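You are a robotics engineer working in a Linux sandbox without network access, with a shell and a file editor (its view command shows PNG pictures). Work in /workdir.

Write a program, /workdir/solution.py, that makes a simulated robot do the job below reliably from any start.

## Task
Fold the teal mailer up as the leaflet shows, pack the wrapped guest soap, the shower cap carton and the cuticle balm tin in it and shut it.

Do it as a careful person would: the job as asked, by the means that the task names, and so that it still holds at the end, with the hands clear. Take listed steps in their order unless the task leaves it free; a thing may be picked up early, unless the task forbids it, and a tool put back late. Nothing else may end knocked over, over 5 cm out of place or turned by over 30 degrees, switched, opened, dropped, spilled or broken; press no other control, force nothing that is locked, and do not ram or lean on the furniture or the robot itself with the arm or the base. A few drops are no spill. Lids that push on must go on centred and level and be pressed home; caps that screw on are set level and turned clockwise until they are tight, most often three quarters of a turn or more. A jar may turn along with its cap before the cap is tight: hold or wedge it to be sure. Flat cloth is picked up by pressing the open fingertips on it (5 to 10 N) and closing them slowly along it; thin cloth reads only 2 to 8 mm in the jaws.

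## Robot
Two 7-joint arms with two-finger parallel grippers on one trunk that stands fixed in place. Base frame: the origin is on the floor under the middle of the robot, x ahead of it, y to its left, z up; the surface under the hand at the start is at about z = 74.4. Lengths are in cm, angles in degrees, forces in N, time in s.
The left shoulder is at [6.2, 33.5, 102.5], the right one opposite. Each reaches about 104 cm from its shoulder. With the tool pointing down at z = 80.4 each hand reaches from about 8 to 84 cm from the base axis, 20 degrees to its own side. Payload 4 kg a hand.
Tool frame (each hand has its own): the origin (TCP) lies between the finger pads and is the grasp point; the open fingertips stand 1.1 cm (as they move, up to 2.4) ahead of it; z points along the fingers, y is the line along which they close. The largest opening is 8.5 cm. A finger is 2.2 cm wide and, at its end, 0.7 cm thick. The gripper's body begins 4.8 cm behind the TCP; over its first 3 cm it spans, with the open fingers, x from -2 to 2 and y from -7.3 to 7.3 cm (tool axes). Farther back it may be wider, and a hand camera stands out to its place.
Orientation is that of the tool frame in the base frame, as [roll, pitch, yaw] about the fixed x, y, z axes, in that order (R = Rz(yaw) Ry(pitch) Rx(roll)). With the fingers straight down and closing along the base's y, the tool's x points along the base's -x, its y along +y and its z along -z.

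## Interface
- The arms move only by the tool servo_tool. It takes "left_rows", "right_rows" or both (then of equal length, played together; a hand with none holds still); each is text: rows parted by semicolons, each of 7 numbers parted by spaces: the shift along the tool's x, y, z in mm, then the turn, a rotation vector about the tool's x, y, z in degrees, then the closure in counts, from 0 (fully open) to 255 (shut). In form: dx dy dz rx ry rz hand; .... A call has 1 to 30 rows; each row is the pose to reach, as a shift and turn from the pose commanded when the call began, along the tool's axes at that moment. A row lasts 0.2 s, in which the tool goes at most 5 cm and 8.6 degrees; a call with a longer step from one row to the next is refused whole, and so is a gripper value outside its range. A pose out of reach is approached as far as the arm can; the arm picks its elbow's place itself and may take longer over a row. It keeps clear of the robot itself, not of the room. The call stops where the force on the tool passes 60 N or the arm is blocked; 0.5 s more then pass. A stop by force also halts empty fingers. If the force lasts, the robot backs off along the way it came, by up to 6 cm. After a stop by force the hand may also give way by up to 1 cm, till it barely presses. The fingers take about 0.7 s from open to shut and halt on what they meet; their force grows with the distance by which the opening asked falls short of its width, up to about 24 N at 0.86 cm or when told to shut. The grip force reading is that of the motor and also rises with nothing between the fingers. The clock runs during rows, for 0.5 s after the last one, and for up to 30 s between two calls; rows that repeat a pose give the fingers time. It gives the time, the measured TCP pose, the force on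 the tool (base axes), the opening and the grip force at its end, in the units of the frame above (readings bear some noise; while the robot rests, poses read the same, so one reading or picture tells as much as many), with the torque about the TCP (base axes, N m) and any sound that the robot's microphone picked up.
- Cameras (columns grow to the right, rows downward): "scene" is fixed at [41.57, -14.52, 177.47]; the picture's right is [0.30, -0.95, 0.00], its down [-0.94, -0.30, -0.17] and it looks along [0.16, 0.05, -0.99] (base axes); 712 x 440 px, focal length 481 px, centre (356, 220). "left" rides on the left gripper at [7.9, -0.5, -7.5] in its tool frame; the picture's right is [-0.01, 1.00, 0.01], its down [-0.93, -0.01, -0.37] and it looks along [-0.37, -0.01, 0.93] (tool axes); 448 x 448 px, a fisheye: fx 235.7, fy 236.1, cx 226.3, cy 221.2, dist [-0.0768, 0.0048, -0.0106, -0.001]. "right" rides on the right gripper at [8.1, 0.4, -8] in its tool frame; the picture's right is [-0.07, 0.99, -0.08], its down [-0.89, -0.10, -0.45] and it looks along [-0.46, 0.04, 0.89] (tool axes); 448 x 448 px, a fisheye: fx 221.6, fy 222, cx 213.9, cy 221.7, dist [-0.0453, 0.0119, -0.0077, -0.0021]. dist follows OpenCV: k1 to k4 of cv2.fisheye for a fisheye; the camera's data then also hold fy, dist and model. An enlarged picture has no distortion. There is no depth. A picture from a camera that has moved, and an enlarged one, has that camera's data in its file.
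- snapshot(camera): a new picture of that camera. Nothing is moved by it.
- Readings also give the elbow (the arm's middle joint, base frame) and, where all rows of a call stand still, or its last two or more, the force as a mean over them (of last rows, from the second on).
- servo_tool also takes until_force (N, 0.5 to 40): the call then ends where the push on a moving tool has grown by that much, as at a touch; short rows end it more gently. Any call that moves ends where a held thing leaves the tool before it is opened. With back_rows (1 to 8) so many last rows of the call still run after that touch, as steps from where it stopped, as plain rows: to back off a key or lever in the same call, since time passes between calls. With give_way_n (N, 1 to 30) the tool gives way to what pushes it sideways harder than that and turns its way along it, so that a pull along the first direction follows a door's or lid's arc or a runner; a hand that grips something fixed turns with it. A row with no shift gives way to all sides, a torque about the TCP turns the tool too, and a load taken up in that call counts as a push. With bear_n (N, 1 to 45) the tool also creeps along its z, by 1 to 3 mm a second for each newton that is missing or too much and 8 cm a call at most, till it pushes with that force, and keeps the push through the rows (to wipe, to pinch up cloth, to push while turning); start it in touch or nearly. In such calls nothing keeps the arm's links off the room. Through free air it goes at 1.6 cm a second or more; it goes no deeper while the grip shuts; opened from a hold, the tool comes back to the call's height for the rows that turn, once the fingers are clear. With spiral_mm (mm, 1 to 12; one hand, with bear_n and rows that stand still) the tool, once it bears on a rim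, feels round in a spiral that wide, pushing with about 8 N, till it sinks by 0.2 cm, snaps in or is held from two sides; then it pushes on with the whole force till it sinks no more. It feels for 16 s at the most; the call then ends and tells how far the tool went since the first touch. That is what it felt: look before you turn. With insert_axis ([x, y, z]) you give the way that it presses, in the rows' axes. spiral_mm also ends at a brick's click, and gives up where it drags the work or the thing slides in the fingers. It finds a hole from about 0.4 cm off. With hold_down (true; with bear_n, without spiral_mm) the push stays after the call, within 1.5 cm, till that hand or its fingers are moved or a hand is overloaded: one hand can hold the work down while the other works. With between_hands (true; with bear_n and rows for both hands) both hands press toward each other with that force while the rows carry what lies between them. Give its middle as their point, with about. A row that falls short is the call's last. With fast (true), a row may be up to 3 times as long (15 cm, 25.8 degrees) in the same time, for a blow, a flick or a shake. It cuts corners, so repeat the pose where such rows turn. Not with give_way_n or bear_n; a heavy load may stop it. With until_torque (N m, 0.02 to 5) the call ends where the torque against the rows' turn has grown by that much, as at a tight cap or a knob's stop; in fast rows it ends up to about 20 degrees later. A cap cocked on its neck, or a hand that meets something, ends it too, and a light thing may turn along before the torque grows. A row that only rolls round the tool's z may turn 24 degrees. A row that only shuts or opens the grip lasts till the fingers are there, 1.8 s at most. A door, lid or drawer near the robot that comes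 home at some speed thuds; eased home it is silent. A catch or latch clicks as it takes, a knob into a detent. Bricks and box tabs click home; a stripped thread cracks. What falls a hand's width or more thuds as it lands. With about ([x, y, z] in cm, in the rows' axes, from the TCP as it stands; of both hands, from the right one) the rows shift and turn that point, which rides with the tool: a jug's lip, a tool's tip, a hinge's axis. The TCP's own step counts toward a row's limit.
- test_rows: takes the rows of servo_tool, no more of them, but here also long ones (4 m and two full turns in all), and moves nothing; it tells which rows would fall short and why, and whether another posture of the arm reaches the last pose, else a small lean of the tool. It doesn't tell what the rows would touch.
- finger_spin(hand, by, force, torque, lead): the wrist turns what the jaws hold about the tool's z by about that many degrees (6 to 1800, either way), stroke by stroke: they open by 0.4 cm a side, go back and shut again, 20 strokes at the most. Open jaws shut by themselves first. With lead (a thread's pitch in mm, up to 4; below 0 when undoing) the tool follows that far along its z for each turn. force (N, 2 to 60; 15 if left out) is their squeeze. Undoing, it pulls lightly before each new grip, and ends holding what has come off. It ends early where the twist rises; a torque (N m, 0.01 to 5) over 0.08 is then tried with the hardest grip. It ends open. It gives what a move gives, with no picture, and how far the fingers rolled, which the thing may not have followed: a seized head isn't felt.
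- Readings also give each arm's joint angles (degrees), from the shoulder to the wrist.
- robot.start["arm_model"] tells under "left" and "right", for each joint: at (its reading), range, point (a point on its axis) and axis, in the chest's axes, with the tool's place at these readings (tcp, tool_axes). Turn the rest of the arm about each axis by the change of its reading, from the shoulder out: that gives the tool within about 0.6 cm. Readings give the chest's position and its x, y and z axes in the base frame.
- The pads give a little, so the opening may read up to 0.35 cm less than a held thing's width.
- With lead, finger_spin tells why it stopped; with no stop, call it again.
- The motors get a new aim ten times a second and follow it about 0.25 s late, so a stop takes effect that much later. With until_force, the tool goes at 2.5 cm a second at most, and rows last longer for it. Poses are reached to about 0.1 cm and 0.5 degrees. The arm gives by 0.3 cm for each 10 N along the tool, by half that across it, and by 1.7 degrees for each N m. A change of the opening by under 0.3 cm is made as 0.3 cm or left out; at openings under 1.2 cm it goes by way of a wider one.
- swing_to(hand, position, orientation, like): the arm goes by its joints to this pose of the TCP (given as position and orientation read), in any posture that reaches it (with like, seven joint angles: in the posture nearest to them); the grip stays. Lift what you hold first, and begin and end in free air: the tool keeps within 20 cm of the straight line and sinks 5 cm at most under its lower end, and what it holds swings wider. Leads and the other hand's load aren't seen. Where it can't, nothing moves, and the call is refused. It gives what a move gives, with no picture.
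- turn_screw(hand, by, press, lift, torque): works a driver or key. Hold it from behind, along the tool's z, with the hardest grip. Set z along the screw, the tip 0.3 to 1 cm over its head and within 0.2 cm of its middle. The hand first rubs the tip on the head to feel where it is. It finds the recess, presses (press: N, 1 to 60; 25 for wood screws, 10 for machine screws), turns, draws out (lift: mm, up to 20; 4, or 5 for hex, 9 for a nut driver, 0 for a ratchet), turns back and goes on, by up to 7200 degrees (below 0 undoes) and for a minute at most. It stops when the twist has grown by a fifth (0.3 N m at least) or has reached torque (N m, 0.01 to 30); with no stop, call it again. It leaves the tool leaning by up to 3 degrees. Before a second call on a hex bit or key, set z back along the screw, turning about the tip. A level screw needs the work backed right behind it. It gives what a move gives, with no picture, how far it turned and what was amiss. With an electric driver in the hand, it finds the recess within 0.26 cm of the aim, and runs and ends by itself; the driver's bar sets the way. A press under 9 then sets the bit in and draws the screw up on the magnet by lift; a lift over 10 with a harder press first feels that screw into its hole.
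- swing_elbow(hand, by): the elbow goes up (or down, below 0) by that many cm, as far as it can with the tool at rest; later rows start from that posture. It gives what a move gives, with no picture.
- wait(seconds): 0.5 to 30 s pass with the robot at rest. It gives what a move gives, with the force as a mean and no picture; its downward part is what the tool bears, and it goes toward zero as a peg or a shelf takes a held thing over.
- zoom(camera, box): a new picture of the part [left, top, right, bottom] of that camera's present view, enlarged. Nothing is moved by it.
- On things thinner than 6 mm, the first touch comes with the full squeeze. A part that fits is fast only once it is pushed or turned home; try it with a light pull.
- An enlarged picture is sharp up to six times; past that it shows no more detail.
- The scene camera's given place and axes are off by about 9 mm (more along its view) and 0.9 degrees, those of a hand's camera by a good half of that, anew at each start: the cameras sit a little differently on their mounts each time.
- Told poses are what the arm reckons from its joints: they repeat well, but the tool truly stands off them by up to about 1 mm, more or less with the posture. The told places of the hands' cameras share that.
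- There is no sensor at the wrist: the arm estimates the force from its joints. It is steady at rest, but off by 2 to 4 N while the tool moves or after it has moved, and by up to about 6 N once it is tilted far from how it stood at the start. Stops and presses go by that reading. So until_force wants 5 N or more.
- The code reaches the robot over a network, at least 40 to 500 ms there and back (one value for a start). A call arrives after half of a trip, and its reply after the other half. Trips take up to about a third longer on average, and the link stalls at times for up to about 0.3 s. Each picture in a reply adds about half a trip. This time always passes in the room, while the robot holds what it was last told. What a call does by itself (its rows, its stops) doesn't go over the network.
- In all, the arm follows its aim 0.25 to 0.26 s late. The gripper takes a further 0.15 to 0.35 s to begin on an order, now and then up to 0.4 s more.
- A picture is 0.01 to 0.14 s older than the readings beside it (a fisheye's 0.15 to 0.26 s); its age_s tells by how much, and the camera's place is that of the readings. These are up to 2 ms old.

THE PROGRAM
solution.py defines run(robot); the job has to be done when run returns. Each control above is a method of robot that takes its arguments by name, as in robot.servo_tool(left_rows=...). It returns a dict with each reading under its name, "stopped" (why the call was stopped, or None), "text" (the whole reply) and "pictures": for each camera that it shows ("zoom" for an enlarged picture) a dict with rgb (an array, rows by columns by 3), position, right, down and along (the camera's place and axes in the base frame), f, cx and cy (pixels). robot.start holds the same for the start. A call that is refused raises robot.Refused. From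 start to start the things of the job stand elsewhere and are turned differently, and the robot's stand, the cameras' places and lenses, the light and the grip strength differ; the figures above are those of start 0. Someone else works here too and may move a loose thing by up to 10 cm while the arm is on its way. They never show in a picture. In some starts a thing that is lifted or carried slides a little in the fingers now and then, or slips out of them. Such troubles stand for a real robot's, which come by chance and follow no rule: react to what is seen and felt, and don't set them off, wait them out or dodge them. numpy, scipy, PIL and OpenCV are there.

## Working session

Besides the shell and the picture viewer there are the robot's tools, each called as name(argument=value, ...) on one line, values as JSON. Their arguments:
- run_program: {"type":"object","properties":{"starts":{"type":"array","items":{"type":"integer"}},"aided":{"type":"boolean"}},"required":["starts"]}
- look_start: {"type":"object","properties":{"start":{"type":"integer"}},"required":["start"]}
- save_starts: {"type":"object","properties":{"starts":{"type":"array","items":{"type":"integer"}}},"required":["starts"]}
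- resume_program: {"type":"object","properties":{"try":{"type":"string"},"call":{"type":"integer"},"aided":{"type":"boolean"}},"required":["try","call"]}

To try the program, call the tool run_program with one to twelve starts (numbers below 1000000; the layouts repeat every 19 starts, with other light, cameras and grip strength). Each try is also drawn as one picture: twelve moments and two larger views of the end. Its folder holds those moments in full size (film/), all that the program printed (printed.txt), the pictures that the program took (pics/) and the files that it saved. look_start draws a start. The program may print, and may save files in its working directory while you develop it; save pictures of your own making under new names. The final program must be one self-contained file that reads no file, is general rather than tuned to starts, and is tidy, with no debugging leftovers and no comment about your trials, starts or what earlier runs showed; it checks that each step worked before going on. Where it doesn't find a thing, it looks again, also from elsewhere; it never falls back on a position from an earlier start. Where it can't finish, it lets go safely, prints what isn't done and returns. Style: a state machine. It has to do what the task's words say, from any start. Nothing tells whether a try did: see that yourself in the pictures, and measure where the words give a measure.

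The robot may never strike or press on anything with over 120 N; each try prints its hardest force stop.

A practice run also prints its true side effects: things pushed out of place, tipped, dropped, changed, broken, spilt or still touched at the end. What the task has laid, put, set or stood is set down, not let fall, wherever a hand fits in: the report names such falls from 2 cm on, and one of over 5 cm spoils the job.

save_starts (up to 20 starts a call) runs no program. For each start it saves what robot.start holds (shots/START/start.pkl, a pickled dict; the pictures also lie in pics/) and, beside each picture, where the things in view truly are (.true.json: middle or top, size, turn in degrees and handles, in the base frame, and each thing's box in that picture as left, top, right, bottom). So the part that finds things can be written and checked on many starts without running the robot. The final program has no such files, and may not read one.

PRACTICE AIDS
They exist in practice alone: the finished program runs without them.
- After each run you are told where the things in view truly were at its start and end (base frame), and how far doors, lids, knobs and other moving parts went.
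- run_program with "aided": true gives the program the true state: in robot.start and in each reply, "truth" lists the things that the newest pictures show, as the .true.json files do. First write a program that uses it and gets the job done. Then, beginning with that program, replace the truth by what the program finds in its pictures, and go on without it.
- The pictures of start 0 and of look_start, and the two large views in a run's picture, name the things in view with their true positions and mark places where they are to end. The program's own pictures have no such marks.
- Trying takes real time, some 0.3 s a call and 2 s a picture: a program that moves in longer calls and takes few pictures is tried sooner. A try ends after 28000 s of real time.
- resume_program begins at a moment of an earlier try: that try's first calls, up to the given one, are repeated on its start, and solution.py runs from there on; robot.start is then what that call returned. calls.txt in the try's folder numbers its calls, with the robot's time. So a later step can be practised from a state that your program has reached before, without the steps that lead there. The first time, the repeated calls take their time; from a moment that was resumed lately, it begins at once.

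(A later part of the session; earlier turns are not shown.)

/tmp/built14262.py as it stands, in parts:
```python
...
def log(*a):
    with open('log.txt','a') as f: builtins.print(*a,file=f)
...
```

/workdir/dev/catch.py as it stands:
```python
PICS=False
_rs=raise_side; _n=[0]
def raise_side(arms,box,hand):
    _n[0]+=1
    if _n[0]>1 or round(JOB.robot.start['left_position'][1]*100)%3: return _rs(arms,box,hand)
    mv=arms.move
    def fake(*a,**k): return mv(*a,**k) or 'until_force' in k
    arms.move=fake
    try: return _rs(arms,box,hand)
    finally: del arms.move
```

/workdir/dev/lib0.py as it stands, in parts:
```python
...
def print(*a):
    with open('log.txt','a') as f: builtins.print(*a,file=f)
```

run_program(starts=[69,55,78,79,80,81,82,83], aided=true)

```text
start 69: the program ran to its end; ended at 986 s after 536 calls; force stops 0; side effects: none; picture: runs/060_start69/film.png
truly, at the start (base frame, cm): teal mailer middle [45.1, -14.1, 74.4], turned -63.0 degrees; wrapped guest soap middle [53.9, -43.1, 75.1], turned -35.0 degrees; teal mailer inside top [45.5, -14.0, 74.5], turned -63.0 degrees; shower cap carton middle [65.5, 21.5, 75.2], turned 11.0 degrees; cuticle balm tin middle [32.0, -32.8, 75.2], turned -9.0 degrees; teal mailer left wall top middle [38.1, -0.2, 74.4], turned to 0.0 degrees (shut 90.0, open 0.0); teal mailer left inner wall middle [36.7, 2.6, 74.4], turned to 0.0 degrees (shut 90.0, open 0.0); teal mailer left outer wall middle [39.5, -3.0, 74.4], turned to -0.0 degrees (shut 90.0, open 0.0); teal mailer left front ear middle [32.3, -7.4, 74.4], turned to -0.0 degrees (shut 90.0, open 0.0); teal mailer left back ear middle [47.2, 0.2, 74.4], turned to 0.0 degrees (shut 90.0, open 0.0); teal mailer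 right inner wall middle [53.6, -30.8, 74.4], turned to 0.0 degrees (shut 90.0, open 0.0); teal mailer right wall top middle [52.2, -28.1, 74.4], turned to 0.0 degrees (shut 90.0, open 0.0); teal mailer left lid wing middle [55.4, 3.3, 74.4], turned to 0.0 degrees (shut 90.0, open 0.0); teal mailer front wall middle [37.6, -18.0, 74.4], turned to 0.0 degrees (shut 90.0, open 0.0); teal mailer back wall middle [52.7, -10.3, 74.4], turned to -0.0 degrees (shut 90.0, open 0.0); teal mailer right front ear middle [43.0, -28.4, 74.4], turned to -0.0 degrees (shut 90.0, open 0.0)
truly, at the end (base frame, cm): teal mailer middle [57.5, -0.2, 74.4], turned -89.0 degrees; wrapped guest soap middle [56.6, -6.1, 75.3], turned 180.0 degrees; teal mailer right wall top middle [57.6, -9.6, 80.2], turned to 87.9 degrees (shut 90.0, open 0.0); teal mailer left wall top middle [57.4, 9.1, 80.2], turned to 88.0 degrees (shut 90.0, open 0.0); teal mailer right outer wall middle [57.6, -9.8, 77.3], turned to 89.5 degrees (shut 90.0, open 0.0); teal mailer right lid wing middle [57.5, -9.0, 77.9], turned to 88.7 degrees (shut 90.0, open 0.0); teal mailer left outer wall middle [57.3, 9.4, 77.3], turned to 89.6 degrees (shut 90.0, open 0.0); teal mailer left lid wing middle [57.2, 8.6, 78.0], turned to 88.3 degrees (shut 90.0, open 0.0); teal mailer right inner wall middle [57.6, -9.3, 77.4], turned to 91.7 degrees (shut 90.0, open 0.0); teal mailer left inner wall middle [57.4, 8.9, 77.4], turned to 91.8 degrees (shut 90.0, open 0.0); teal mailer lid middle [57.5, -0.2, 80.1], turned to 89.8 degrees (shut 90.0, open 0.0); teal mailer tuck flap middle [52.0, -0.3, 77.4], turned to 89.8 degrees (shut 90.0, open 0.0); teal mailer front wall middle [51.8, -0.3, 77.3], turned to 89.1 degrees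 (shut 90.0, open 0.0); teal mailer back wall middle [63.0, -0.2, 77.3], turned to 91.3 degrees (shut 90.0, open 0.0)
truly, parts that move: teal mailer left wall top turns from 90 (shut) to 0 (open) degrees: 0 at the start, 0 to 100.6 on the way, 88 at the end; teal mailer left inner wall turns from 90 (shut) to 0 (open) degrees: 0 at the start, 0 to 107 on the way, 91.8 at the end; teal mailer left outer wall turns from 90 (shut) to 0 (open) degrees: -0 at the start, -0.8 to 89.8 on the way, 89.6 at the end; teal mailer left front ear turns from 90 (shut) to 0 (open) degrees: -0 at the start, -0 to 171.7 on the way, 89.5 at the end; teal mailer left back ear turns from 90 (shut) to 0 (open) degrees: 0 at the start, 0 to 172 on the way, 89.5 at the end; teal mailer right inner wall turns from 90 (shut) to 0 (open) degrees: 0 at the start, 0 to 103.5 on the way, 91.7 at the end; teal mailer right wall top turns from 90 (shut) to 0 (open) degrees: 0 at the start, 0 to 103.5 on the way, 87.9 at the end; teal mailer left lid wing turns from 90 (shut) to 0 (open) degrees: 0 at the start, 0 to 99.1 on the way, 88.3 at the end
pack_item: what the hand held has slipped out
pack_item: what the hand held has slipped out
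The mailer is folded, packed and shut.

start 55: the program ran to its end; ended at 775 s after 432 calls; force stops 0; side effects: none; picture: runs/060_start55/film.png
truly, at the start (base frame, cm): teal mailer middle [51.9, 2.8, 74.9], turned -97.0 degrees; wrapped guest soap middle [64.2, -23.4, 75.7], turned -145.0 degrees; teal mailer inside top [52.3, 2.8, 75.0], turned -97.0 degrees; shower cap carton middle [40.5, -25.9, 75.7], turned -27.0 degrees; cuticle balm tin middle [47.4, 33.3, 75.6], turned -134.0 degrees; teal mailer left outer wall middle [53.4, 15.2, 74.9], turned to -0.0 degrees (shut 90.0, open 0.0); teal mailer left wall top middle [53.8, 18.3, 74.9], turned to 0.0 degrees (shut 90.0, open 0.0); teal mailer left inner wall middle [54.2, 21.4, 74.9], turned to 0.0 degrees (shut 90.0, open 0.0); teal mailer left front ear middle [45.1, 15.5, 74.9], turned to -0.0 degrees (shut 90.0, open 0.0); teal mailer left back ear middle [61.6, 13.5, 74.9], turned to 0.0 degrees (shut 90.0, open 0.0); teal mailer front wall middle [43.5, 3.8, 74.9], turned to 0.0 degrees (shut 90.0, open 0.0); teal mailer back wall middle [60.4, 1.8, 74.9], turned to -0.0 degrees (shut 90.0, open 0.0); teal mailer left lid wing middle [70.2, 11.6, 74.9], turned to 0.0 degrees (shut 90.0, open 0.0); teal mailer right inner wall middle [49.7, -15.8, 74.9], turned to 0.0 degrees (shut 90.0, open 0.0); teal mailer right wall top middle [50.1, -12.7, 74.9], turned to 0.0 degrees (shut 90.0, open 0.0); teal mailer right front ear middle [42.3, -7.9, 74.9], turned to -0.0 degrees (shut 90.0, open 0.0)
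truly, at the end (base frame, cm): teal mailer right wall top middle [57.7, -9.4, 80.7], turned to 87.6 degrees (shut 90.0, open 0.0); teal mailer left wall top middle [57.7, 9.3, 80.7], turned to 88.0 degrees (shut 90.0, open 0.0); teal mailer right lid wing middle [57.5, -8.9, 78.6], turned to 88.8 degrees (shut 90.0, open 0.0); teal mailer right outer wall middle [57.7, -9.7, 77.8], turned to 89.5 degrees (shut 90.0, open 0.0); teal mailer left lid wing middle [57.5, 8.7, 78.6], turned to 88.3 degrees (shut 90.0, open 0.0); teal mailer left outer wall middle [57.7, 9.5, 77.8], turned to 89.6 degrees (shut 90.0, open 0.0); teal mailer right inner wall middle [57.7, -9.2, 77.9], turned to 91.7 degrees (shut 90.0, open 0.0); teal mailer left inner wall middle [57.7, 9.0, 77.9], turned to 91.8 degrees (shut 90.0, open 0.0); teal mailer lid middle [57.7, -0.1, 80.7], turned to 88.7 degrees (shut 90.0, open 0.0); teal mailer tuck flap middle [52.2, -0.1, 78.1], turned to 90.9 degrees (shut 90.0, open 0.0); teal mailer front wall middle [52.1, -0.1, 77.8], turned to 89.1 degrees (shut 90.0, open 0.0); teal mailer back wall middle [63.2, -0.1, 77.8], turned to 91.3 degrees (shut 90.0, open 0.0)
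truly, parts that move: teal mailer left outer wall turns from 90 (shut) to 0 (open) degrees: -0 at the start, -1 to 90.4 on the way, 89.6 at the end; teal mailer left wall top turns from 90 (shut) to 0 (open) degrees: 0 at the start, -0.1 to 103.5 on the way, 88 at the end; teal mailer left inner wall turns from 90 (shut) to 0 (open) degrees: 0 at the start, 0 to 102.8 on the way, 91.8 at the end; teal mailer left front ear turns from 90 (shut) to 0 (open) degrees: -0 at the start, -0 to 172 on the way, 89.5 at the end; teal mailer left back ear turns from 90 (shut) to 0 (open) degrees: 0 at the start, 0 to 172 on the way, 89.5 at the end; teal mailer front wall turns from 90 (shut) to 0 (open) degrees: 0 at the start, -50.4 to 133.9 on the way, 89.1 at the end; teal mailer back wall turns from 90 (shut) to 0 (open) degrees: -0 at the start, -0 to 91.3 on the way, 91.3 at the end; teal mailer left lid wing turns from 90 (shut) to 0 (open) degrees: 0 at the start, -7.4 to 98 on the way, 88.3 at the end
The mailer is folded, packed and shut.

start 78: the program ran to its end; ended at 863 s after 475 calls; force stops 0; side effects: none; picture: runs/060_start78/film.png
truly, at the start (base frame, cm): teal mailer middle [68.5, -1.9, 73.1], turned 133.0 degrees; wrapped guest soap middle [53.3, -34.7, 73.8], turned 179.0 degrees; teal mailer inside top [68.2, -2.2, 73.2], turned 133.0 degrees; shower cap carton middle [60.3, 30.6, 73.8], turned 62.0 degrees; cuticle balm tin middle [80.7, -24.3, 73.8], turned 155.0 degrees; teal mailer tuck flap middle [50.1, -18.9, 73.1], turned to -0.0 degrees (shut 90.0, open 0.0); teal mailer lid middle [56.1, -13.4, 73.1], turned to -0.0 degrees (shut 90.0, open 0.0); teal mailer left lid wing middle [63.4, -21.5, 73.1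], turned to 0.0 degrees (shut 90.0, open 0.0); teal mailer right inner wall middle [55.8, 11.8, 73.1], turned to 0.0 degrees (shut 90.0, open 0.0); teal mailer right lid wing middle [48.5, -5.5, 73.1], turned to 0.0 degrees (shut 90.0, open 0.0); teal mailer right wall top middle [57.9, 9.6, 73.1], turned to 0.0 degrees (shut 90.0, open 0.0); teal mailer back wall middle [62.2, -7.7, 73.1], turned to -0.0 degrees (shut 90.0, open 0.0); teal mailer right outer wall middle [60.0, 7.3, 73.1], turned to -0.0 degrees (shut 90.0, open 0.0); teal mailer left back ear middle [70.4, -16.3, 73.1], turned to 0.0 degrees (shut 90.0, open 0.0); teal mailer right front ear middle [66.6, 12.4, 73.1], turned to -0.0 degrees (shut 90.0, open 0.0); teal mailer right back ear middle [54.4, 1.1, 73.1], turned to 0.0 degrees (shut 90.0, open 0.0)
truly, at the end (base frame, cm): teal mailer right wall top middle [57.6, -9.5, 78.9], turned to 87.8 degrees (shut 90.0, open 0.0); teal mailer left wall top middle [57.6, 9.3, 78.9], turned to 87.6 degrees (shut 90.0, open 0.0); teal mailer right lid wing middle [57.4, -8.9, 76.7], turned to 88.4 degrees (shut 90.0, open 0.0); teal mailer right outer wall middle [57.6, -9.7, 76.0], turned to 89.6 degrees (shut 90.0, open 0.0); teal mailer left lid wing middle [57.5, 8.7, 76.7], turned to 88.3 degrees (shut 90.0, open 0.0); teal mailer left outer wall middle [57.6, 9.5, 76.0], turned to 89.6 degrees (shut 90.0, open 0.0); teal mailer right inner wall middle [57.6, -9.2, 76.1], turned to 91.9 degrees (shut 90.0, open 0.0); teal mailer left inner wall middle [57.6, 9.0, 76.1], turned to 92.3 degrees (shut 90.0, open 0.0); teal mailer lid middle [57.6, -0.1, 78.8], turned to 89.3 degrees (shut 90.0, open 0.0); teal mailer tuck flap middle [52.2, -0.1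, 76.2], turned to 90.3 degrees (shut 90.0, open 0.0); teal mailer front wall middle [52.0, -0.1, 76.0], turned to 89.1 degrees (shut 90.0, open 0.0); teal mailer back wall middle [63.2, -0.1, 76.0], turned to 91.3 degrees (shut 90.0, open 0.0)
truly, parts that move: teal mailer tuck flap turns from 90 (shut) to 0 (open) degrees: -0 at the start, -0 to 114.5 on the way, 90.3 at the end; teal mailer lid turns from 90 (shut) to 0 (open) degrees: -0 at the start, -4.7 to 89.3 on the way, 89.3 at the end; teal mailer left lid wing turns from 90 (shut) to 0 (open) degrees: 0 at the start, -0.3 to 98.1 on the way, 88.3 at the end; teal mailer right inner wall turns from 90 (shut) to 0 (open) degrees: 0 at the start, 0 to 101.8 on the way, 91.9 at the end; teal mailer right lid wing turns from 90 (shut) to 0 (open) degrees: 0 at the start, -9.6 to 97.7 on the way, 88.4 at the end; teal mailer right wall top turns from 90 (shut) to 0 (open) degrees: 0 at the start, -0.1 to 103.3 on the way, 87.8 at the end; teal mailer back wall turns from 90 (shut) to 0 (open) degrees: -0 at the start, -0.1 to 91.3 on the way, 91.3 at the end; teal mailer right outer wall turns from 90 (shut) to 0 (open) degrees: -0 at the start, -0.5 to 90.4 on the way, 89.6 at the end
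The mailer is folded, packed and shut.

start 79: the program ran to its end; ended at 891 s after 428 calls; force stops 0; side effects: none; picture: runs/060_start79/film.png
truly, at the start (base frame, cm): teal mailer middle [48.8, -3.0, 75.0], turned -126.0 degrees; wrapped guest soap middle [53.7, -35.9, 75.7], turned 97.0 degrees; teal mailer inside top [49.1, -3.2, 75.1], turned -126.0 degrees; shower cap carton middle [58.2, 28.8, 75.7], turned -92.0 degrees; cuticle balm tin middle [63.2, -33.4, 75.7], turned -25.0 degrees; teal mailer right back ear middle [48.5, -17.4, 75.0], turned to 0.0 degrees (shut 90.0, open 0.0); teal mailer right lid wing middle [56.1, -21.9, 75.0], turned to 0.0 degrees (shut 90.0, open 0.0); teal mailer right inner wall middle [37.7, -18.1, 75.0], turned to 0.0 degrees (shut 90.0, open 0.0); teal mailer right wall top middle [39.5, -15.6, 75.0], turned to 0.0 degrees (shut 90.0, open 0.0); teal mailer right outer wall middle [41.4, -13.1, 75.0], turned to -0.0 degrees (shut 90.0, open 0.0); teal mailer lid middle [62.4, -12.9, 75.0], turned to -0.0 degrees (shut 90.0, open 0.0); teal mailer back wall middle [55.6, -8.0, 75.0], turned to -0.0 degrees (shut 90.0, open 0.0); teal mailer left front ear middle [49.0, 11.5, 75.0], turned to -0.0 degrees (shut 90.0, open 0.0); teal mailer right front ear middle [35.1, -7.6, 75.0], turned to -0.0 degrees (shut 90.0, open 0.0); teal mailer front wall middle [41.9, 2.0, 75.0], turned to 0.0 degrees (shut 90.0, open 0.0); teal mailer tuck flap middle [68.9, -17.7, 75.0], turned to -0.0 degrees (shut 90.0, open 0.0)
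truly, at the end (base frame, cm): teal mailer left wall top middle [57.1, 9.3, 80.8], turned to 87.8 degrees (shut 90.0, open 0.0); teal mailer right wall top middle [57.3, -9.4, 80.8], turned to 88.1 degrees (shut 90.0, open 0.0); teal mailer left lid wing middle [56.9, 8.8, 78.6], turned to 88.3 degrees (shut 90.0, open 0.0); teal mailer right lid wing middle [57.1, -8.9, 78.6], turned to 88.1 degrees (shut 90.0, open 0.0); teal mailer left outer wall middle [57.1, 9.6, 77.9], turned to 89.6 degrees (shut 90.0, open 0.0); teal mailer right outer wall middle [57.3, -9.6, 77.9], turned to 89.6 degrees (shut 90.0, open 0.0); teal mailer left inner wall middle [57.1, 9.1, 77.9], turned to 92.1 degrees (shut 90.0, open 0.0); teal mailer right inner wall middle [57.3, -9.2, 77.9], turned to 92.0 degrees (shut 90.0, open 0.0); teal mailer lid middle [57.1, 0.0, 80.8], turned to 88.3 degrees (shut 90.0, open 0.0); teal mailer tuck flap middle [51.7, -0.1, 78.2], turned to 91.2 degrees (shut 90.0, open 0.0); teal mailer front wall middle [51.5, -0.1, 77.8], turned to 89.1 degrees (shut 90.0, open 0.0); teal mailer back wall middle [62.7, 0.0, 77.9], turned to 91.3 degrees (shut 90.0, open 0.0)
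truly, parts that move: teal mailer right back ear turns from 90 (shut) to 0 (open) degrees: 0 at the start, 0 to 172 on the way, 89.5 at the end; teal mailer right lid wing turns from 90 (shut) to 0 (open) degrees: 0 at the start, -7.5 to 98.5 on the way, 88.1 at the end; teal mailer right inner wall turns from 90 (shut) to 0 (open) degrees: 0 at the start, 0 to 102.6 on the way, 92 at the end; teal mailer right wall top turns from 90 (shut) to 0 (open) degrees: 0 at the start, 0 to 100.8 on the way, 88.1 at the end; teal mailer right outer wall turns from 90 (shut) to 0 (open) degrees: -0 at the start, -0.5 to 89.7 on the way, 89.6 at the end; teal mailer lid turns from 90 (shut) to 0 (open) degrees: -0 at the start, -3.5 to 88.4 on the way, 88.3 at the end; teal mailer back wall turns from 90 (shut) to 0 (open) degrees: -0 at the start, -0.1 to 139.1 on the way, 91.3 at the end; teal mailer left front ear turns from 90 (shut) to 0 (open) degrees: -0 at the start, -0 to 172 on the way, 89.5 at the end
The mailer is folded, packed and shut.

start 80: the program ran to its end; ended at 788 s after 412 calls; force stops 0; side effects: none; picture: runs/060_start80/film.png
truly, at the start (base frame, cm): teal mailer middle [58.2, 1.6, 73.2], turned -34.0 degrees; wrapped guest soap middle [56.1, 39.6, 73.9], turned 126.0 degrees; teal mailer inside top [58.5, 1.9, 73.3], turned -34.0 degrees; shower cap carton middle [60.8, -29.9, 74.0], turned -18.0 degrees; cuticle balm tin middle [53.5, -23.3, 74.0], turned 1.0 degrees; teal mailer left back ear middle [53.1, 15.1, 73.2], turned to 0.0 degrees (shut 90.0, open 0.0); teal mailer left lid wing middle [58.6, 21.9, 73.2], turned to 0.0 degrees (shut 90.0, open 0.0); teal mailer left inner wall middle [42.7, 12.0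, 73.2], turned to 0.0 degrees (shut 90.0, open 0.0); teal mailer left wall top middle [45.2, 10.3, 73.2], turned to 0.0 degrees (shut 90.0, open 0.0); teal mailer left outer wall middle [47.8, 8.6, 73.2], turned to -0.0 degrees (shut 90.0, open 0.0); teal mailer lid middle [67.6, 15.7, 73.2], turned to -0.0 degrees (shut 90.0, open 0.0); teal mailer back wall middle [63.0, 8.7, 73.2], turned to -0.0 degrees (shut 90.0, open 0.0); teal mailer tuck flap middle [72.1, 22.4, 73.2], turned to -0.0 degrees (shut 90.0, open 0.0); teal mailer left front ear middle [43.8, 1.2, 73.2], turned to -0.0 degrees (shut 90.0, open 0.0); teal mailer right front ear middle [63.4, -11.9, 73.2], turned to -0.0 degrees (shut 90.0, open 0.0); teal mailer front wall middle [53.5, -5.4, 73.2], turned to 0.0 degrees (shut 90.0, open 0.0)
truly, at the end (base frame, cm): teal mailer inside top [57.9, -0.2, 73.3], turned -89.0 degrees; teal mailer right wall top middle [57.7, -9.6, 79.1], turned to 88.0 degrees (shut 90.0, open 0.0); teal mailer left wall top middle [57.3, 9.2, 79.1], turned to 88.1 degrees (shut 90.0, open 0.0); teal mailer right outer wall middle [57.7, -9.8, 76.2], turned to 89.6 degrees (shut 90.0, open 0.0); teal mailer right lid wing middle [57.6, -9.0, 76.7], turned to 88.4 degrees (shut 90.0, open 0.0); teal mailer left outer wall middle [57.3, 9.4, 76.2], turned to 89.6 degrees (shut 90.0, open 0.0); teal mailer right inner wall middle [57.7, -9.3, 76.2], turned to 91.8 degrees (shut 90.0, open 0.0); teal mailer left lid wing middle [57.2, 8.6, 76.7], turned to 88.3 degrees (shut 90.0, open 0.0); teal mailer left inner wall middle [57.3, 8.9, 76.2], turned to 91.9 degrees (shut 90.0, open 0.0); teal mailer lid middle [57.5, -0.2, 78.9], turned to 90.3 degrees (shut 90.0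, open 0.0); teal mailer front wall middle [51.9, -0.3, 76.1], turned to 89.1 degrees (shut 90.0, open 0.0); teal mailer tuck flap middle [52.1, -0.3, 76.1], turned to 89.3 degrees (shut 90.0, open 0.0)
truly, parts that move: teal mailer left back ear turns from 90 (shut) to 0 (open) degrees: 0 at the start, -0.1 to 172 on the way, 89.5 at the end; teal mailer left lid wing turns from 90 (shut) to 0 (open) degrees: 0 at the start, -0.5 to 97.9 on the way, 88.3 at the end; teal mailer left inner wall turns from 90 (shut) to 0 (open) degrees: 0 at the start, 0 to 107.3 on the way, 91.9 at the end; teal mailer left wall top turns from 90 (shut) to 0 (open) degrees: 0 at the start, 0 to 102.5 on the way, 88.1 at the end; teal mailer left outer wall turns from 90 (shut) to 0 (open) degrees: -0 at the start, -0.7 to 90.4 on the way, 89.6 at the end; teal mailer lid turns from 90 (shut) to 0 (open) degrees: -0 at the start, -4.9 to 90.3 on the way, 90.3 at the end; teal mailer back wall turns from 90 (shut) to 0 (open) degrees: -0 at the start, -0 to 91.3 on the way, 91.3 at the end; teal mailer tuck flap turns from 90 (shut) to 0 (open) degrees: -0 at the start, -0.1 to 114 on the way, 89.3 at the end
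The mailer is folded, packed and shut.

start 81: the program ran to its end; ended at 839 s after 450 calls; force stops 0; side effects: none; picture: runs/060_start81/film.png
truly, at the start (base frame, cm): teal mailer middle [61.3, -22.9, 75.1], turned -35.0 degrees; wrapped guest soap middle [53.7, -47.9, 75.8], turned -69.0 degrees; teal mailer inside top [61.5, -22.6, 75.2], turned -35.0 degrees; shower cap carton middle [60.9, 14.2, 75.8], turned 152.0 degrees; cuticle balm tin middle [70.8, -43.8, 75.9], turned -10.0 degrees; teal mailer front wall middle [56.5, -29.9, 75.1], turned to 0.0 degrees (shut 90.0, open 0.0); teal mailer left front ear middle [46.8, -23.1, 75.1], turned to -0.0 degrees (shut 90.0, open 0.0); teal mailer left inner wall middle [45.9, -12.3, 75.1], turned to 0.0 degrees (shut 90.0, open 0.0); teal mailer right front ear middle [66.3, -36.5, 75.1], turned to -0.0 degrees (shut 90.0, open 0.0); teal mailer left wall top middle [48.4, -14.1, 75.1], turned to 0.0 degrees (shut 90.0, open 0.0); teal mailer left outer wall middle [51.0, -15.8, 75.1], turned to -0.0 degrees (shut 90.0, open 0.0); teal mailer left back ear middle [56.3, -9.4, 75.1], turned to 0.0 degrees (shut 90.0, open 0.0); teal mailer left lid wing middle [62.0, -2.7, 75.1], turned to 0.0 degrees (shut 90.0, open 0.0); teal mailer right outer wall middle [71.6, -30.0, 75.1], turned to -0.0 degrees (shut 90.0, open 0.0); teal mailer right wall top middle [74.2, -31.8, 75.1], turned to 0.0 degrees (shut 90.0, open 0.0); teal mailer right inner wall middle [76.7, -33.6, 75.1], turned to 0.0 degrees (shut 90.0, open 0.0)
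truly, at the end (base frame, cm): teal mailer right wall top middle [57.5, -9.6, 80.9], turned to 87.8 degrees (shut 90.0, open 0.0); teal mailer left wall top middle [57.5, 9.2, 80.9], turned to 88.2 degrees (shut 90.0, open 0.0); teal mailer right lid wing middle [57.3, -9.0, 78.7], turned to 88.3 degrees (shut 90.0, open 0.0); teal mailer right outer wall middle [57.5, -9.8, 78.0], turned to 89.6 degrees (shut 90.0, open 0.0); teal mailer left lid wing middle [57.3, 8.6, 78.7], turned to 88.3 degrees (shut 90.0, open 0.0); teal mailer left outer wall middle [57.5, 9.4, 78.0], turned to 89.6 degrees (shut 90.0, open 0.0); teal mailer left inner wall middle [57.5, 8.9, 78.0], turned to 91.6 degrees (shut 90.0, open 0.0); teal mailer lid middle [57.5, -0.2, 80.9], turned to 88.4 degrees (shut 90.0, open 0.0); teal mailer tuck flap middle [52.1, -0.2, 78.3], turned to 91.2 degrees (shut 90.0, open 0.0); teal mailer front wall middle [51.9, -0.2, 77.9], turned to 89.1 degrees (shut 90.0, open 0.0); teal mailer back wall middle [63.1, -0.2, 78.0], turned to 91.3 degrees (shut 90.0, open 0.0)
truly, parts that move: teal mailer front wall turns from 90 (shut) to 0 (open) degrees: 0 at the start, -49.5 to 134.4 on the way, 89.1 at the end; teal mailer left front ear turns from 90 (shut) to 0 (open) degrees: -0 at the start, -0 to 169.4 on the way, 89.5 at the end; teal mailer left inner wall turns from 90 (shut) to 0 (open) degrees: 0 at the start, -0.1 to 103.1 on the way, 91.6 at the end; teal mailer right front ear turns from 90 (shut) to 0 (open) degrees: -0 at the start, -0 to 172 on the way, 89.5 at the end; teal mailer left wall top turns from 90 (shut) to 0 (open) degrees: 0 at the start, 0 to 101.5 on the way, 88.2 at the end; teal mailer left outer wall turns from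 90 (shut) to 0 (open) degrees: -0 at the start, -0.6 to 90.3 on the way, 89.6 at the end; teal mailer left back ear turns from 90 (shut) to 0 (open) degrees: 0 at the start, 0 to 172 on the way, 89.5 at the end; teal mailer left lid wing turns from 90 (shut) to 0 (open) degrees: 0 at the start, -7.2 to 98.4 on the way, 88.3 at the end
The mailer is folded, packed and shut.

start 82: the program ran to its end; ended at 823 s after 428 calls; force stops 0; side effects: none; picture: runs/060_start82/film.png
truly, at the start (base frame, cm): teal mailer middle [56.0, -7.1, 73.6], turned -78.0 degrees; wrapped guest soap middle [54.3, 27.2, 74.3], turned -136.0 degrees; teal mailer inside top [56.4, -7.0, 73.7], turned -78.0 degrees; shower cap carton middle [45.9, -25.2, 74.4], turned 34.0 degrees; cuticle balm tin middle [66.9, -30.1, 74.3], turned 128.0 degrees; teal mailer left inner wall middle [52.1, 11.2, 73.6], turned to 0.0 degrees (shut 90.0, open 0.0); teal mailer left wall top middle [52.7, 8.2, 73.6], turned to 0.0 degrees (shut 90.0, open 0.0); teal mailer left outer wall middle [53.4, 5.1, 73.6], turned to -0.0 degrees (shut 90.0, open 0.0); teal mailer left back ear middle [61.7, 6.2, 73.6], turned to 0.0 degrees (shut 90.0, open 0.0); teal mailer left front ear middle [45.4, 2.7, 73.6], turned to -0.0 degrees (shut 90.0, open 0.0); teal mailer left lid wing middle [70.4, 7.2, 73.6], turned to 0.0 degrees (shut 90.0, open 0.0); teal mailer back wall middle [64.3, -5.3, 73.6], turned to -0.0 degrees (shut 90.0, open 0.0); teal mailer front wall middle [47.7, -8.9, 73.6], turned to 0.0 degrees (shut 90.0, open 0.0); teal mailer right front ear middle [50.4, -20.4, 73.6], turned to -0.0 degrees (shut 90.0, open 0.0); teal mailer lid middle [72.5, -3.5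, 73.6], turned to -0.0 degrees (shut 90.0, open 0.0); teal mailer right inner wall middle [60.0, -25.4, 73.6], turned to 0.0 degrees (shut 90.0, open 0.0)
truly, at the end (base frame, cm): teal mailer right wall top middle [57.5, -9.5, 79.4], turned to 88.1 degrees (shut 90.0, open 0.0); teal mailer left wall top middle [57.4, 9.3, 79.4], turned to 87.5 degrees (shut 90.0, open 0.0); teal mailer right lid wing middle [57.3, -8.9, 77.2], turned to 88.3 degrees (shut 90.0, open 0.0); teal mailer right outer wall middle [57.5, -9.7, 76.5], turned to 89.6 degrees (shut 90.0, open 0.0); teal mailer left lid wing middle [57.3, 8.7, 77.2], turned to 88.0 degrees (shut 90.0, open 0.0); teal mailer right inner wall middle [57.5, -9.2, 76.6], turned to 91.8 degrees (shut 90.0, open 0.0); teal mailer left outer wall middle [57.4, 9.5, 76.5], turned to 89.6 degrees (shut 90.0, open 0.0); teal mailer left inner wall middle [57.4, 9.0, 76.6], turned to 92.6 degrees (shut 90.0, open 0.0); teal mailer lid middle [57.4, -0.1, 79.4], turned to 88.9 degrees (shut 90.0, open 0.0); teal mailer tuck flap middle [52.0, -0.1, 76.8], turned to 90.7 degrees (shut 90.0, open 0.0); teal mailer front wall middle [51.8, -0.1, 76.5], turned to 89.1 degrees (shut 90.0, open 0.0); teal mailer back wall middle [63.0, -0.1, 76.5], turned to 91.3 degrees (shut 90.0, open 0.0)
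truly, parts that move: teal mailer left inner wall turns from 90 (shut) to 0 (open) degrees: 0 at the start, 0 to 106 on the way, 92.6 at the end; teal mailer left wall top turns from 90 (shut) to 0 (open) degrees: 0 at the start, -0.1 to 103.4 on the way, 87.5 at the end; teal mailer left outer wall turns from 90 (shut) to 0 (open) degrees: -0 at the start, -0.5 to 90.4 on the way, 89.6 at the end; teal mailer left back ear turns from 90 (shut) to 0 (open) degrees: 0 at the start, 0 to 172 on the way, 89.5 at the end; teal mailer left front ear turns from 90 (shut) to 0 (open) degrees: -0 at the start, -0 to 172 on the way, 89.5 at the end; teal mailer left lid wing turns from 90 (shut) to 0 (open) degrees: 0 at the start, -6.8 to 97.1 on the way, 88 at the end; teal mailer back wall turns from 90 (shut) to 0 (open) degrees: -0 at the start, -0.1 to 91.3 on the way, 91.3 at the end; teal mailer front wall turns from 90 (shut) to 0 (open) degrees: 0 at the start, -49.2 to 136.5 on the way, 89.1 at the end
The mailer is folded, packed and shut.

start 83: the program ran to its end; ended at 741 s after 420 calls; force stops 0; side effects: none; picture: runs/060_start83/film.png
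truly, at the start (base frame, cm): teal mailer middle [56.6, -16.3, 74.1], turned -91.0 degrees; wrapped guest soap middle [75.6, -42.4, 74.8], turned -45.0 degrees; teal mailer inside top [57.0, -16.3, 74.2], turned -91.0 degrees; shower cap carton middle [46.5, -42.2, 74.8], turned 121.0 degrees; cuticle balm tin middle [61.9, 12.1, 74.8], turned 59.0 degrees; teal mailer left inner wall middle [56.9, 2.4, 74.1], turned to 0.0 degrees (shut 90.0, open 0.0); teal mailer left wall top middle [56.8, -0.6, 74.1], turned to 0.0 degrees (shut 90.0, open 0.0); teal mailer left outer wall middle [56.8, -3.8, 74.1], turned to -0.0 degrees (shut 90.0, open 0.0); teal mailer left front ear middle [48.4, -4.3, 74.1], turned to -0.0 degrees (shut 90.0, open 0.0); teal mailer left back ear middle [65.1, -4.6, 74.1], turned to 0.0 degrees (shut 90.0, open 0.0); teal mailer right inner wall middle [56.3, -35.0, 74.1], turned to 0.0 degrees (shut 90.0, open 0.0); teal mailer right wall top middle [56.3, -31.9, 74.1], turned to 0.0 degrees (shut 90.0, open 0.0); teal mailer right front ear middle [48.0, -27.9, 74.1], turned to -0.0 degrees (shut 90.0, open 0.0); teal mailer front wall middle [48.1, -16.1, 74.1], turned to 0.0 degrees (shut 90.0, open 0.0); teal mailer right outer wall middle [56.4, -28.8, 74.1], turned to 0.0 degrees (shut 90.0, open 0.0); teal mailer back wall middle [65.1, -16.4, 74.1], turned to -0.0 degrees (shut 90.0, open 0.0)
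truly, at the end (base frame, cm): teal mailer middle [57.8, 0.0, 74.1], turned -90.0 degrees; wrapped guest soap middle [57.4, -5.6, 75.0], turned -1.0 degrees; teal mailer inside top [58.2, 0.0, 74.2], turned -90.0 degrees; shower cap carton middle [57.3, 6.2, 75.0], turned 1.0 degrees; cuticle balm tin middle [56.9, 0.5, 75.0], turned -92.0 degrees; teal mailer left wall top middle [57.8, 9.4, 79.9], turned to 88.6 degrees (shut 90.0, open 0.0); teal mailer right wall top middle [57.9, -9.4, 79.9], turned to 87.4 degrees (shut 90.0, open 0.0); teal mailer left outer wall middle [57.8, 9.6, 77.0], turned to 89.5 degrees (shut 90.0, open 0.0); teal mailer left lid wing middle [57.6, 8.8, 77.6], turned to 88.7 degrees (shut 90.0, open 0.0); teal mailer right outer wall middle [57.9, -9.6, 77.0], turned to 89.5 degrees (shut 90.0, open 0.0); teal mailer right lid wing middle [57.7, -8.8, 77.6], turned to 88.9 degrees (shut 90.0, open 0.0); teal mailer left inner wall middle [57.8, 9.1, 77.1], turned to 90.9 degrees (shut 90.0, open 0.0); teal mailer right inner wall middle [57.9, -9.1, 77.1], turned to 91.9 degrees (shut 90.0, open 0.0); teal mailer lid middle [57.8, 0.0, 79.8], turned to 89.9 degrees (shut 90.0, open 0.0); teal mailer tuck flap middle [52.4, 0.0, 77.1], turned to 89.7 degrees (shut 90.0, open 0.0); teal mailer front wall middle [52.2, 0.0, 77.0], turned to 89.1 degrees (shut 90.0, open 0.0)
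truly, parts that move: teal mailer left inner wall turns from 90 (shut) to 0 (open) degrees: 0 at the start, 0 to 103.5 on the way, 90.9 at the end; teal mailer left wall top turns from 90 (shut) to 0 (open) degrees: 0 at the start, -0.1 to 103.4 on the way, 88.6 at the end; teal mailer left outer wall turns from 90 (shut) to 0 (open) degrees: -0 at the start, -0.5 to 90.4 on the way, 89.5 at the end; teal mailer left front ear turns from 90 (shut) to 0 (open) degrees: -0 at the start, -0 to 168.8 on the way, 89.5 at the end; teal mailer left back ear turns from 90 (shut) to 0 (open) degrees: 0 at the start, 0 to 172 on the way, 89.5 at the end; teal mailer right inner wall turns from 90 (shut) to 0 (open) degrees: 0 at the start, 0 to 110.5 on the way, 91.9 at the end; teal mailer right wall top turns from 90 (shut) to 0 (open) degrees: 0 at the start, 0 to 88.7 on the way, 87.4 at the end; teal mailer right front ear turns from 90 (shut) to 0 (open) degrees: -0 at the start, -0 to 172 on the way, 89.5 at the end
pack_item: what the hand held has slipped out
The mailer is folded, packed and shut.
```

```bash
cd /workdir && cat > dev/BR <<'E'
#!/usr/bin/env python3
"""BR runprefix : brace / first side summary"""
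import sys,re,glob
for r in sorted(glob.glob('/workdir/runs/'+sys.argv[1]+'*')):
    t=open(r+'/log.txt').read(); t=t[t.find('== stand_walls_up'):]; t=t[:t.find('\n',t.find('\nside '))]
    o=[]
    for l in t.split('\n'):
        tag=l.split(' #')[0]
        if tag.split(' ')[0] not in('upright','held','past','side'): continue
        hs=re.findall(r'\|([lr])\[([^]]*)\] F\[([^]]*)\] w([\d.]+)',l)
        h=[x for x in hs if (float(x[3])>8)!=(tag[0]=='p')][0]
        a=' '.join(re.findall(r'\b(?:bw|fw|l|[lr]lw|[lr]fe)=-?\d+',l)); m=re.search(r'\|M\[([^]]*)\] (-?\d+)',l)
        o.append((tag[0]+' z'+h[1].split()[2] if tag[0]!='p' else tag[10:])+' F'+','.join(h[2].split())+' '+a+(' M'+','.join(m.group(1).split()[:2])+'/'+m.group(2) if tag in('held','side') else ''))
    print(r[-3:],' |'.join(o),'seat',t.count('\nseated'))
E
chmod +x dev/BR; dev/BR 060; grep -l thud runs/060*/log.txt; grep -h 'SETBACK' runs/060*/log.txt | sed -E 's/\[[-0-9 ]{15,}\]//g' | cut -c1-140; grep -h '^shut' runs/060*/log.txt | grep -o 'wra.*'; sed -n '/== roll_side_in/,/^side/p' runs/060_start83/log.txt | dev/C 200 | head -14
```

```text
t55 u z6.8 F2,-1,0 bw=87 fw=90 lfe=88 llw=2 rfe=88 |h z6.4 F1,0,9 bw=86 fw=90 lfe=89 llw=1 rfe=88 M-0.,-0.1/0 |False F1,1,2 lfe=88 llw=1 rfe=89 seat 5
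t69 u z7. F1,1,6 bw=89 fw=89 lfe=88 rfe=88 rlw=2 |h z6.4 F0,1,14 bw=88 fw=90 lfe=88 rfe=90 rlw=1 M0.,0./0 |False F1,1,0 lfe=89 rfe=89 rlw=1 seat 5
t78 u z6.9 F0,1,0 fw=89 lfe=87 rfe=85 rlw=2 |h z6.5 F1,1,9 fw=90 lfe=87 rfe=86 rlw=1 M-0.3,0./0 |False F2,1,-1 lfe=89 rfe=85 rlw=1 seat 1
t79 u z6.8 F-1,3,1 fw=90 lfe=89 rfe=87 rlw=2 |h z6.6 F-2,4,13 fw=91 lfe=89 rfe=87 rlw=2 M-0.3,0./0 |False F-3,1,0 lfe=89 rfe=86 rlw=1 seat 5
t80 u z7. F-5,-1,1 fw=90 lfe=92 rfe=88 rlw=2 |h z6.5 F-3,-2,9 fw=90 lfe=92 rfe=89 rlw=1 M-0.3,0./0 |False F3,2,4 lfe=92 rfe=88 rlw=1 seat 6
t81 u z7. F1,-2,-1 fw=90 lfe=86 llw=1 rfe=88 |h z6.5 F0,-2,8 fw=90 lfe=86 llw=1 rfe=88 M0.3,-0./0 |False F3,1,0 lfe=85 llw=1 rfe=89 seat 3
t82 u z6.9 F-1,1,3 bw=89 fw=90 lfe=88 llw=2 rfe=88 |h z6.4 F-2,0,11 bw=88 fw=91 lfe=89 llw=1 rfe=88 M-0.1,-0.1/0 |False F2,0,-2 lfe=88 llw=1 rfe=89 seat 6
t83 u z7. F0,0,3 fw=90 lfe=86 llw=1 rfe=88 |h z6.3 F1,2,12 bw=84 fw=91 lfe=86 llw=1 rfe=88 M0.2,-0.3/0 |False F-2,-1,-2 lfe=86 llw=1 rfe=89 seat 5
SETBACK what the hand held has slipped out #263 t=518 |l[-28.9 0.1 25.1] F[0 2 0] w8.50 |r[43.2 6.3 2.9] F[-1 -1 -1] w3.56 |M[-0.1 0. 0.1] -
SETBACK what the hand held has slipped out #366 t=679 |l[-18.6 -1.3 7.2] F[0 2 0] w3.24 |r[29.1 -0.1 25.1] F[0 0 2] w8.50 |M[-0. 0.1 0.1] -0
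SETBACK what the hand held has slipped out #280 t=502 |l[-29.1 -4. 25.4] F[ 2 -1 1] w3.49 |r[29.7 -0.3 3.1] F[ 0 -2 0] w3.25 |M[ 0.1 -0.1 0.
wra[ 6.1 -0.6 1.1] -1 sho[-5.6 -0.2 1.1] 1 cut[ 0.1 -0.4 1. ] 78
wra[ 6.2 -0.7 1. ] -1 sho[-5.5 -0.5 1.1] 1 cut[ 0.2 -0.5 1.1] -26
wra[ 5.7 -0.7 1.1] -2 sho[-6. -0. 1.1] -0 cut[-0.3 -0.5 1.1] -33
wra[ 6. -0.4 1.1] 0 sho[-5.8 -0.6 1.1] 1 cut[-0. -0.8 1.1] 82
wra[ 6.1 -0.3 1. ] -0 sho[-5.5 -0.7 1.1] 3 cut[ 0.1 -0.9 1.1] -71
wra[ 5.6 -0.4 1.1] -1 sho[-6.1 -0.3 1.1] 0 cut[-0.5 -0.3 1.2] -56
wra[ 5.8 -0.4 1. ] 2 sho[-5.8 -0.7 1.1] 3 cut[-0.2 -0.7 1. ] 66
wra[ 5.7 -0. 1.1] -1 sho[-6.1 -0.1 1.1] 1 cut[-0.4 -0.5 1.1] 88
== roll_side_in #162 wide 40
past wing False #164 |l[-8.3 1.9 6.2] F[-1 2 11] w8.50 |r[10.8 -0.7 9.3] F[-2 -1 -2] w0.00 |M[ 0.2 -0.3 0.2] 0 0 lfe=86 low=3 riw=2 row=86 rwt=3
raised #165 |l[-8.3 1.9 6.2] F[-1 2 11] w8.50 |r[10.1 -0.6 9.4] F[-1 0 2] w0.00 |M[ 0.2 -0.3 0.2] 0 0 lfe=86 low=3 riw=3 rwt=3
rolled #166 |l[-8.3 1.9 6.1] F[0 2 9] w8.50 |r[ 8.8 -0.7 3.4] F[-2 -1 1] w1.80 |M[-0.1 -0.4 0.2] 1 0 low=3 rwt=70
closed #168 |l[-8.3 1.9 6.1] F[0 1 9] w8.50 |r[9.3 1.3 1.2] F[ 0 -2 -1] w0.65 |M[-0.1 -0.3 0.2] 1 0 bw=83 low=3 riw=109 rwt=71
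seated #170 |l[-8.3 2. 6.5] F[-1 0 0] w8.50 |r[9.3 1.8 1.5] F[-2 -2 3] w0.71 |M[-0.1 0.2 0.4] 2 1 bw=83 lfe=81 low=3 riw=110 rwt=69
seated #171 |l[-8.3 2. 6.5] F[-1 0 0] w8.50 |r[9.2 1.9 1.4] F[ 0 -1 6] w0.71 |M[-0.1 0.1 0.2] 2 0 bw=84 lfe=81 low=3 riw=109 rwt=71
seated #172 |l[-8.3 2. 6.5] F[-1 0 0] w8.50 |r[9.2 2. 1.3] F[ 1 -2 10] w0.71 |M[-0.1 0.1 0.2] 2 0 bw=84 lfe=81 low=3 riw=105 rwt=75
seated #173 |l[-8.3 2. 6.5] F[-1 0 0] w8.50 |r[9.2 2. 1.3] F[ 1 -3 14] w0.71 |M[-0.1 0.1 0.2] 2 0 bw=84 lfe=81 low=3 riw=100 rwt=81
2   ! stopped in row 2 (right hand): the held thing left the tool
! heard: click, click
seated #176 |l[-8.3 2. 6.5] F[0 2 2] w8.50 |r[9.2 2. 1.2] F[-1 -7 21] w0.71 |M[-0.2 0.2 0.2] 2 0 bw=86 lfe=80 low=4
side #177 |l[-8.4 1.9 6.1] F[0 3 8] w8.50 |r[21.9 -3.1 11.9] F[-1 0 -1] w3.49 |M[-0. -0.2 0.2] 2 0 lfe=76 low=4
== roll_side_in #198 wide 64
```

```bash
cd /workdir && sed -i "s/ or round(JOB.robot.start\['left_position'\]\[1\]\*100)%3//" dev/catch.py && grep -n '_n\[0\]>1' dev/catch.py && dev/B catch.py
```

```text
5:    if _n[0]>1: return _rs(arms,box,hand)
```

run_program(starts=[84,85], aided=true)

```text
start 84: the program ran to its end; ended at 886 s after 470 calls; force stops 0; side effects: none; picture: runs/061_start84/film.png
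truly, at the start (base frame, cm): teal mailer middle [37.1, -28.1, 74.2], turned -84.0 degrees; wrapped guest soap middle [39.7, -50.3, 75.1], turned 2.0 degrees; teal mailer inside top [37.5, -28.1, 74.3], turned -84.0 degrees; shower cap carton middle [53.0, -44.3, 74.9], turned -80.0 degrees; cuticle balm tin middle [44.0, -3.6, 74.9], turned 104.0 degrees; teal mailer left inner wall middle [35.2, -9.5, 74.2], turned to 0.0 degrees (shut 90.0, open 0.0); teal mailer left wall top middle [35.5, -12.6, 74.2], turned to 0.0 degrees (shut 90.0, open 0.0); teal mailer left outer wall middle [35.8, -15.7, 74.2], turned to -0.0 degrees (shut 90.0, open 0.0); teal mailer left back ear middle [44.2, -15.5, 74.2], turned to 0.0 degrees (shut 90.0, open 0.0); teal mailer left front ear middle [27.6, -17.2, 74.2], turned to -0.0 degrees (shut 90.0, open 0.0); teal mailer left lid wing middle [53.0, -15.5, 74.2], turned to 0.0 degrees (shut 90.0, open 0.0); teal mailer right inner wall middle [39.0, -46.7, 74.2], turned to -0.0 degrees (shut 90.0, open 0.0); teal mailer right wall top middle [38.7, -43.7, 74.2], turned to -0.0 degrees (shut 90.0, open 0.0); teal mailer back wall middle [45.6, -27.3, 74.2], turned to -0.0 degrees (shut 90.0, open 0.0); teal mailer right outer wall middle [38.4, -40.6, 74.2], turned to -0.0 degrees (shut 90.0, open 0.0); teal mailer right back ear middle [46.6, -39.0, 74.2], turned to 0.0 degrees (shut 90.0, open 0.0)
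truly, at the end (base frame, cm): teal mailer right wall top middle [57.4, -9.5, 80.0], turned to 88.1 degrees (shut 90.0, open 0.0); teal mailer left wall top middle [57.2, 9.2, 80.0], turned to 88.0 degrees (shut 90.0, open 0.0); teal mailer right lid wing middle [57.2, -8.9, 77.8], turned to 88.5 degrees (shut 90.0, open 0.0); teal mailer right outer wall middle [57.4, -9.7, 77.1], turned to 89.6 degrees (shut 90.0, open 0.0); teal mailer left lid wing middle [57.1, 8.7, 77.8], turned to 88.3 degrees (shut 90.0, open 0.0); teal mailer left outer wall middle [57.2, 9.5, 77.1], turned to 89.6 degrees (shut 90.0, open 0.0); teal mailer left inner wall middle [57.2, 9.0, 77.2], turned to 92.0 degrees (shut 90.0, open 0.0); leaflet middle [78.1, -36.5, 87.4], turned -111.0 degrees; teal mailer lid middle [57.3, -0.1, 80.0], turned to 88.9 degrees (shut 90.0, open 0.0); teal mailer tuck flap middle [51.9, -0.2, 77.4], turned to 90.7 degrees (shut 90.0, open 0.0); teal mailer front wall middle [51.7, -0.2, 77.1], turned to 89.1 degrees (shut 90.0, open 0.0); teal mailer back wall middle [62.9, -0.1, 77.1], turned to 91.3 degrees (shut 90.0, open 0.0)
truly, parts that move: teal mailer left inner wall turns from 90 (shut) to 0 (open) degrees: 0 at the start, 0 to 106.9 on the way, 92 at the end; teal mailer left wall top turns from 90 (shut) to 0 (open) degrees: 0 at the start, 0 to 97.2 on the way, 88 at the end; teal mailer left outer wall turns from 90 (shut) to 0 (open) degrees: -0 at the start, -0.9 to 90.1 on the way, 89.6 at the end; teal mailer left back ear turns from 90 (shut) to 0 (open) degrees: 0 at the start, -0.1 to 172 on the way, 89.5 at the end; teal mailer left front ear turns from 90 (shut) to 0 (open) degrees: -0 at the start, -0 to 172 on the way, 89.5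 at the end; teal mailer left lid wing turns from 90 (shut) to 0 (open) degrees: 0 at the start, -0.9 to 98.4 on the way, 88.3 at the end; teal mailer right inner wall turns from 90 (shut) to 0 (open) degrees: -0 at the start, -0 to 101.9 on the way, 91.6 at the end; teal mailer right wall top turns from 90 (shut) to 0 (open) degrees: -0 at the start, -0.1 to 103.5 on the way, 88.1 at the end
The mailer is folded, packed and shut.

start 85: the program ran to its end; ended at 912 s after 473 calls; force stops 0; side effects: none; picture: runs/061_start85/film.png
truly, at the start (base frame, cm): teal mailer middle [61.8, 7.1, 73.6], turned 66.0 degrees; wrapped guest soap middle [48.1, 44.5, 74.4], turned 78.0 degrees; teal mailer inside top [61.5, 7.3, 73.7], turned 66.0 degrees; shower cap carton middle [68.3, -17.2, 74.4], turned -52.0 degrees; cuticle balm tin middle [48.5, -18.8, 74.4], turned 29.0 degrees; teal mailer left inner wall middle [54.3, -10.0, 73.6], turned to 0.0 degrees (shut 90.0, open 0.0); teal mailer left wall top middle [55.5, -7.2, 73.6], turned to 0.0 degrees (shut 90.0, open 0.0); teal mailer left outer wall middle [56.8, -4.3, 73.6], turned to -0.0 degrees (shut 90.0, open 0.0); teal mailer left front ear middle [64.7, -7.0, 73.6], turned to -0.0 degrees (shut 90.0, open 0.0); teal mailer left back ear middle [49.5, -0.3, 73.6], turned to 0.0 degrees (shut 90.0, open 0.0); teal mailer right lid wing middle [50.6, 24.0, 73.6], turned to 0.0 degrees (shut 90.0, open 0.0); teal mailer lid middle [46.4, 13.9, 73.6], turned to -0.0 degrees (shut 90.0, open 0.0); teal mailer right back ear middle [59.0, 21.3, 73.6], turned to 0.0 degrees (shut 90.0, open 0.0); teal mailer back wall middle [54.1, 10.6, 73.6], turned to -0.0 degrees (shut 90.0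, open 0.0); teal mailer tuck flap middle [39.0, 17.2, 73.6], turned to -0.0 degrees (shut 90.0, open 0.0); teal mailer left lid wing middle [41.8, 4.0, 73.6], turned to 0.0 degrees (shut 90.0, open 0.0)
truly, at the end (base frame, cm): teal mailer right wall top middle [57.3, -9.7, 79.5], turned to 87.9 degrees (shut 90.0, open 0.0); teal mailer left wall top middle [57.6, 9.1, 79.5], turned to 86.7 degrees (shut 90.0, open 0.0); teal mailer right outer wall middle [57.3, -9.9, 76.6], turned to 89.6 degrees (shut 90.0, open 0.0); teal mailer right lid wing middle [57.2, -9.1, 77.1], turned to 88.2 degrees (shut 90.0, open 0.0); teal mailer right inner wall middle [57.3, -9.4, 76.6], turned to 92.1 degrees (shut 90.0, open 0.0); teal mailer left outer wall middle [57.6, 9.3, 76.6], turned to 89.5 degrees (shut 90.0, open 0.0); teal mailer left inner wall middle [57.6, 8.8, 76.6], turned to 92.6 degrees (shut 90.0, open 0.0); teal mailer lid middle [57.4, -0.3, 79.3], turned to 90.0 degrees (shut 90.0, open 0.0); teal mailer tuck flap middle [52.0, -0.2, 76.6], turned to 89.6 degrees (shut 90.0, open 0.0); teal mailer front wall middle [51.8, -0.2, 76.5], turned to 89.1 degrees (shut 90.0, open 0.0); teal mailer back wall middle [63.0, -0.4, 76.5], turned to 91.3 degrees (shut 90.0, open 0.0)
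truly, parts that move: teal mailer left inner wall turns from 90 (shut) to 0 (open) degrees: 0 at the start, 0 to 125.5 on the way, 92.6 at the end; teal mailer left wall top turns from 90 (shut) to 0 (open) degrees: 0 at the start, 0 to 87.4 on the way, 86.7 at the end; teal mailer left outer wall turns from 90 (shut) to 0 (open) degrees: -0 at the start, -0.6 to 90.4 on the way, 89.5 at the end; teal mailer left front ear turns from 90 (shut) to 0 (open) degrees: -0 at the start, -0 to 170.1 on the way, 89.5 at the end; teal mailer left back ear turns from 90 (shut) to 0 (open) degrees: 0 at the start, 0 to 172 on the way, 89.5 at the end; teal mailer right lid wing turns from 90 (shut) to 0 (open) degrees: 0 at the start, -7.5 to 98.2 on the way, 88.2 at the end; teal mailer lid turns from 90 (shut) to 0 (open) degrees: -0 at the start, -4.9 to 90 on the way, 90 at the end; teal mailer right back ear turns from 90 (shut) to 0 (open) degrees: 0 at the start, 0 to 172 on the way, 89.5 at the end
The mailer is folded, packed and shut.
```

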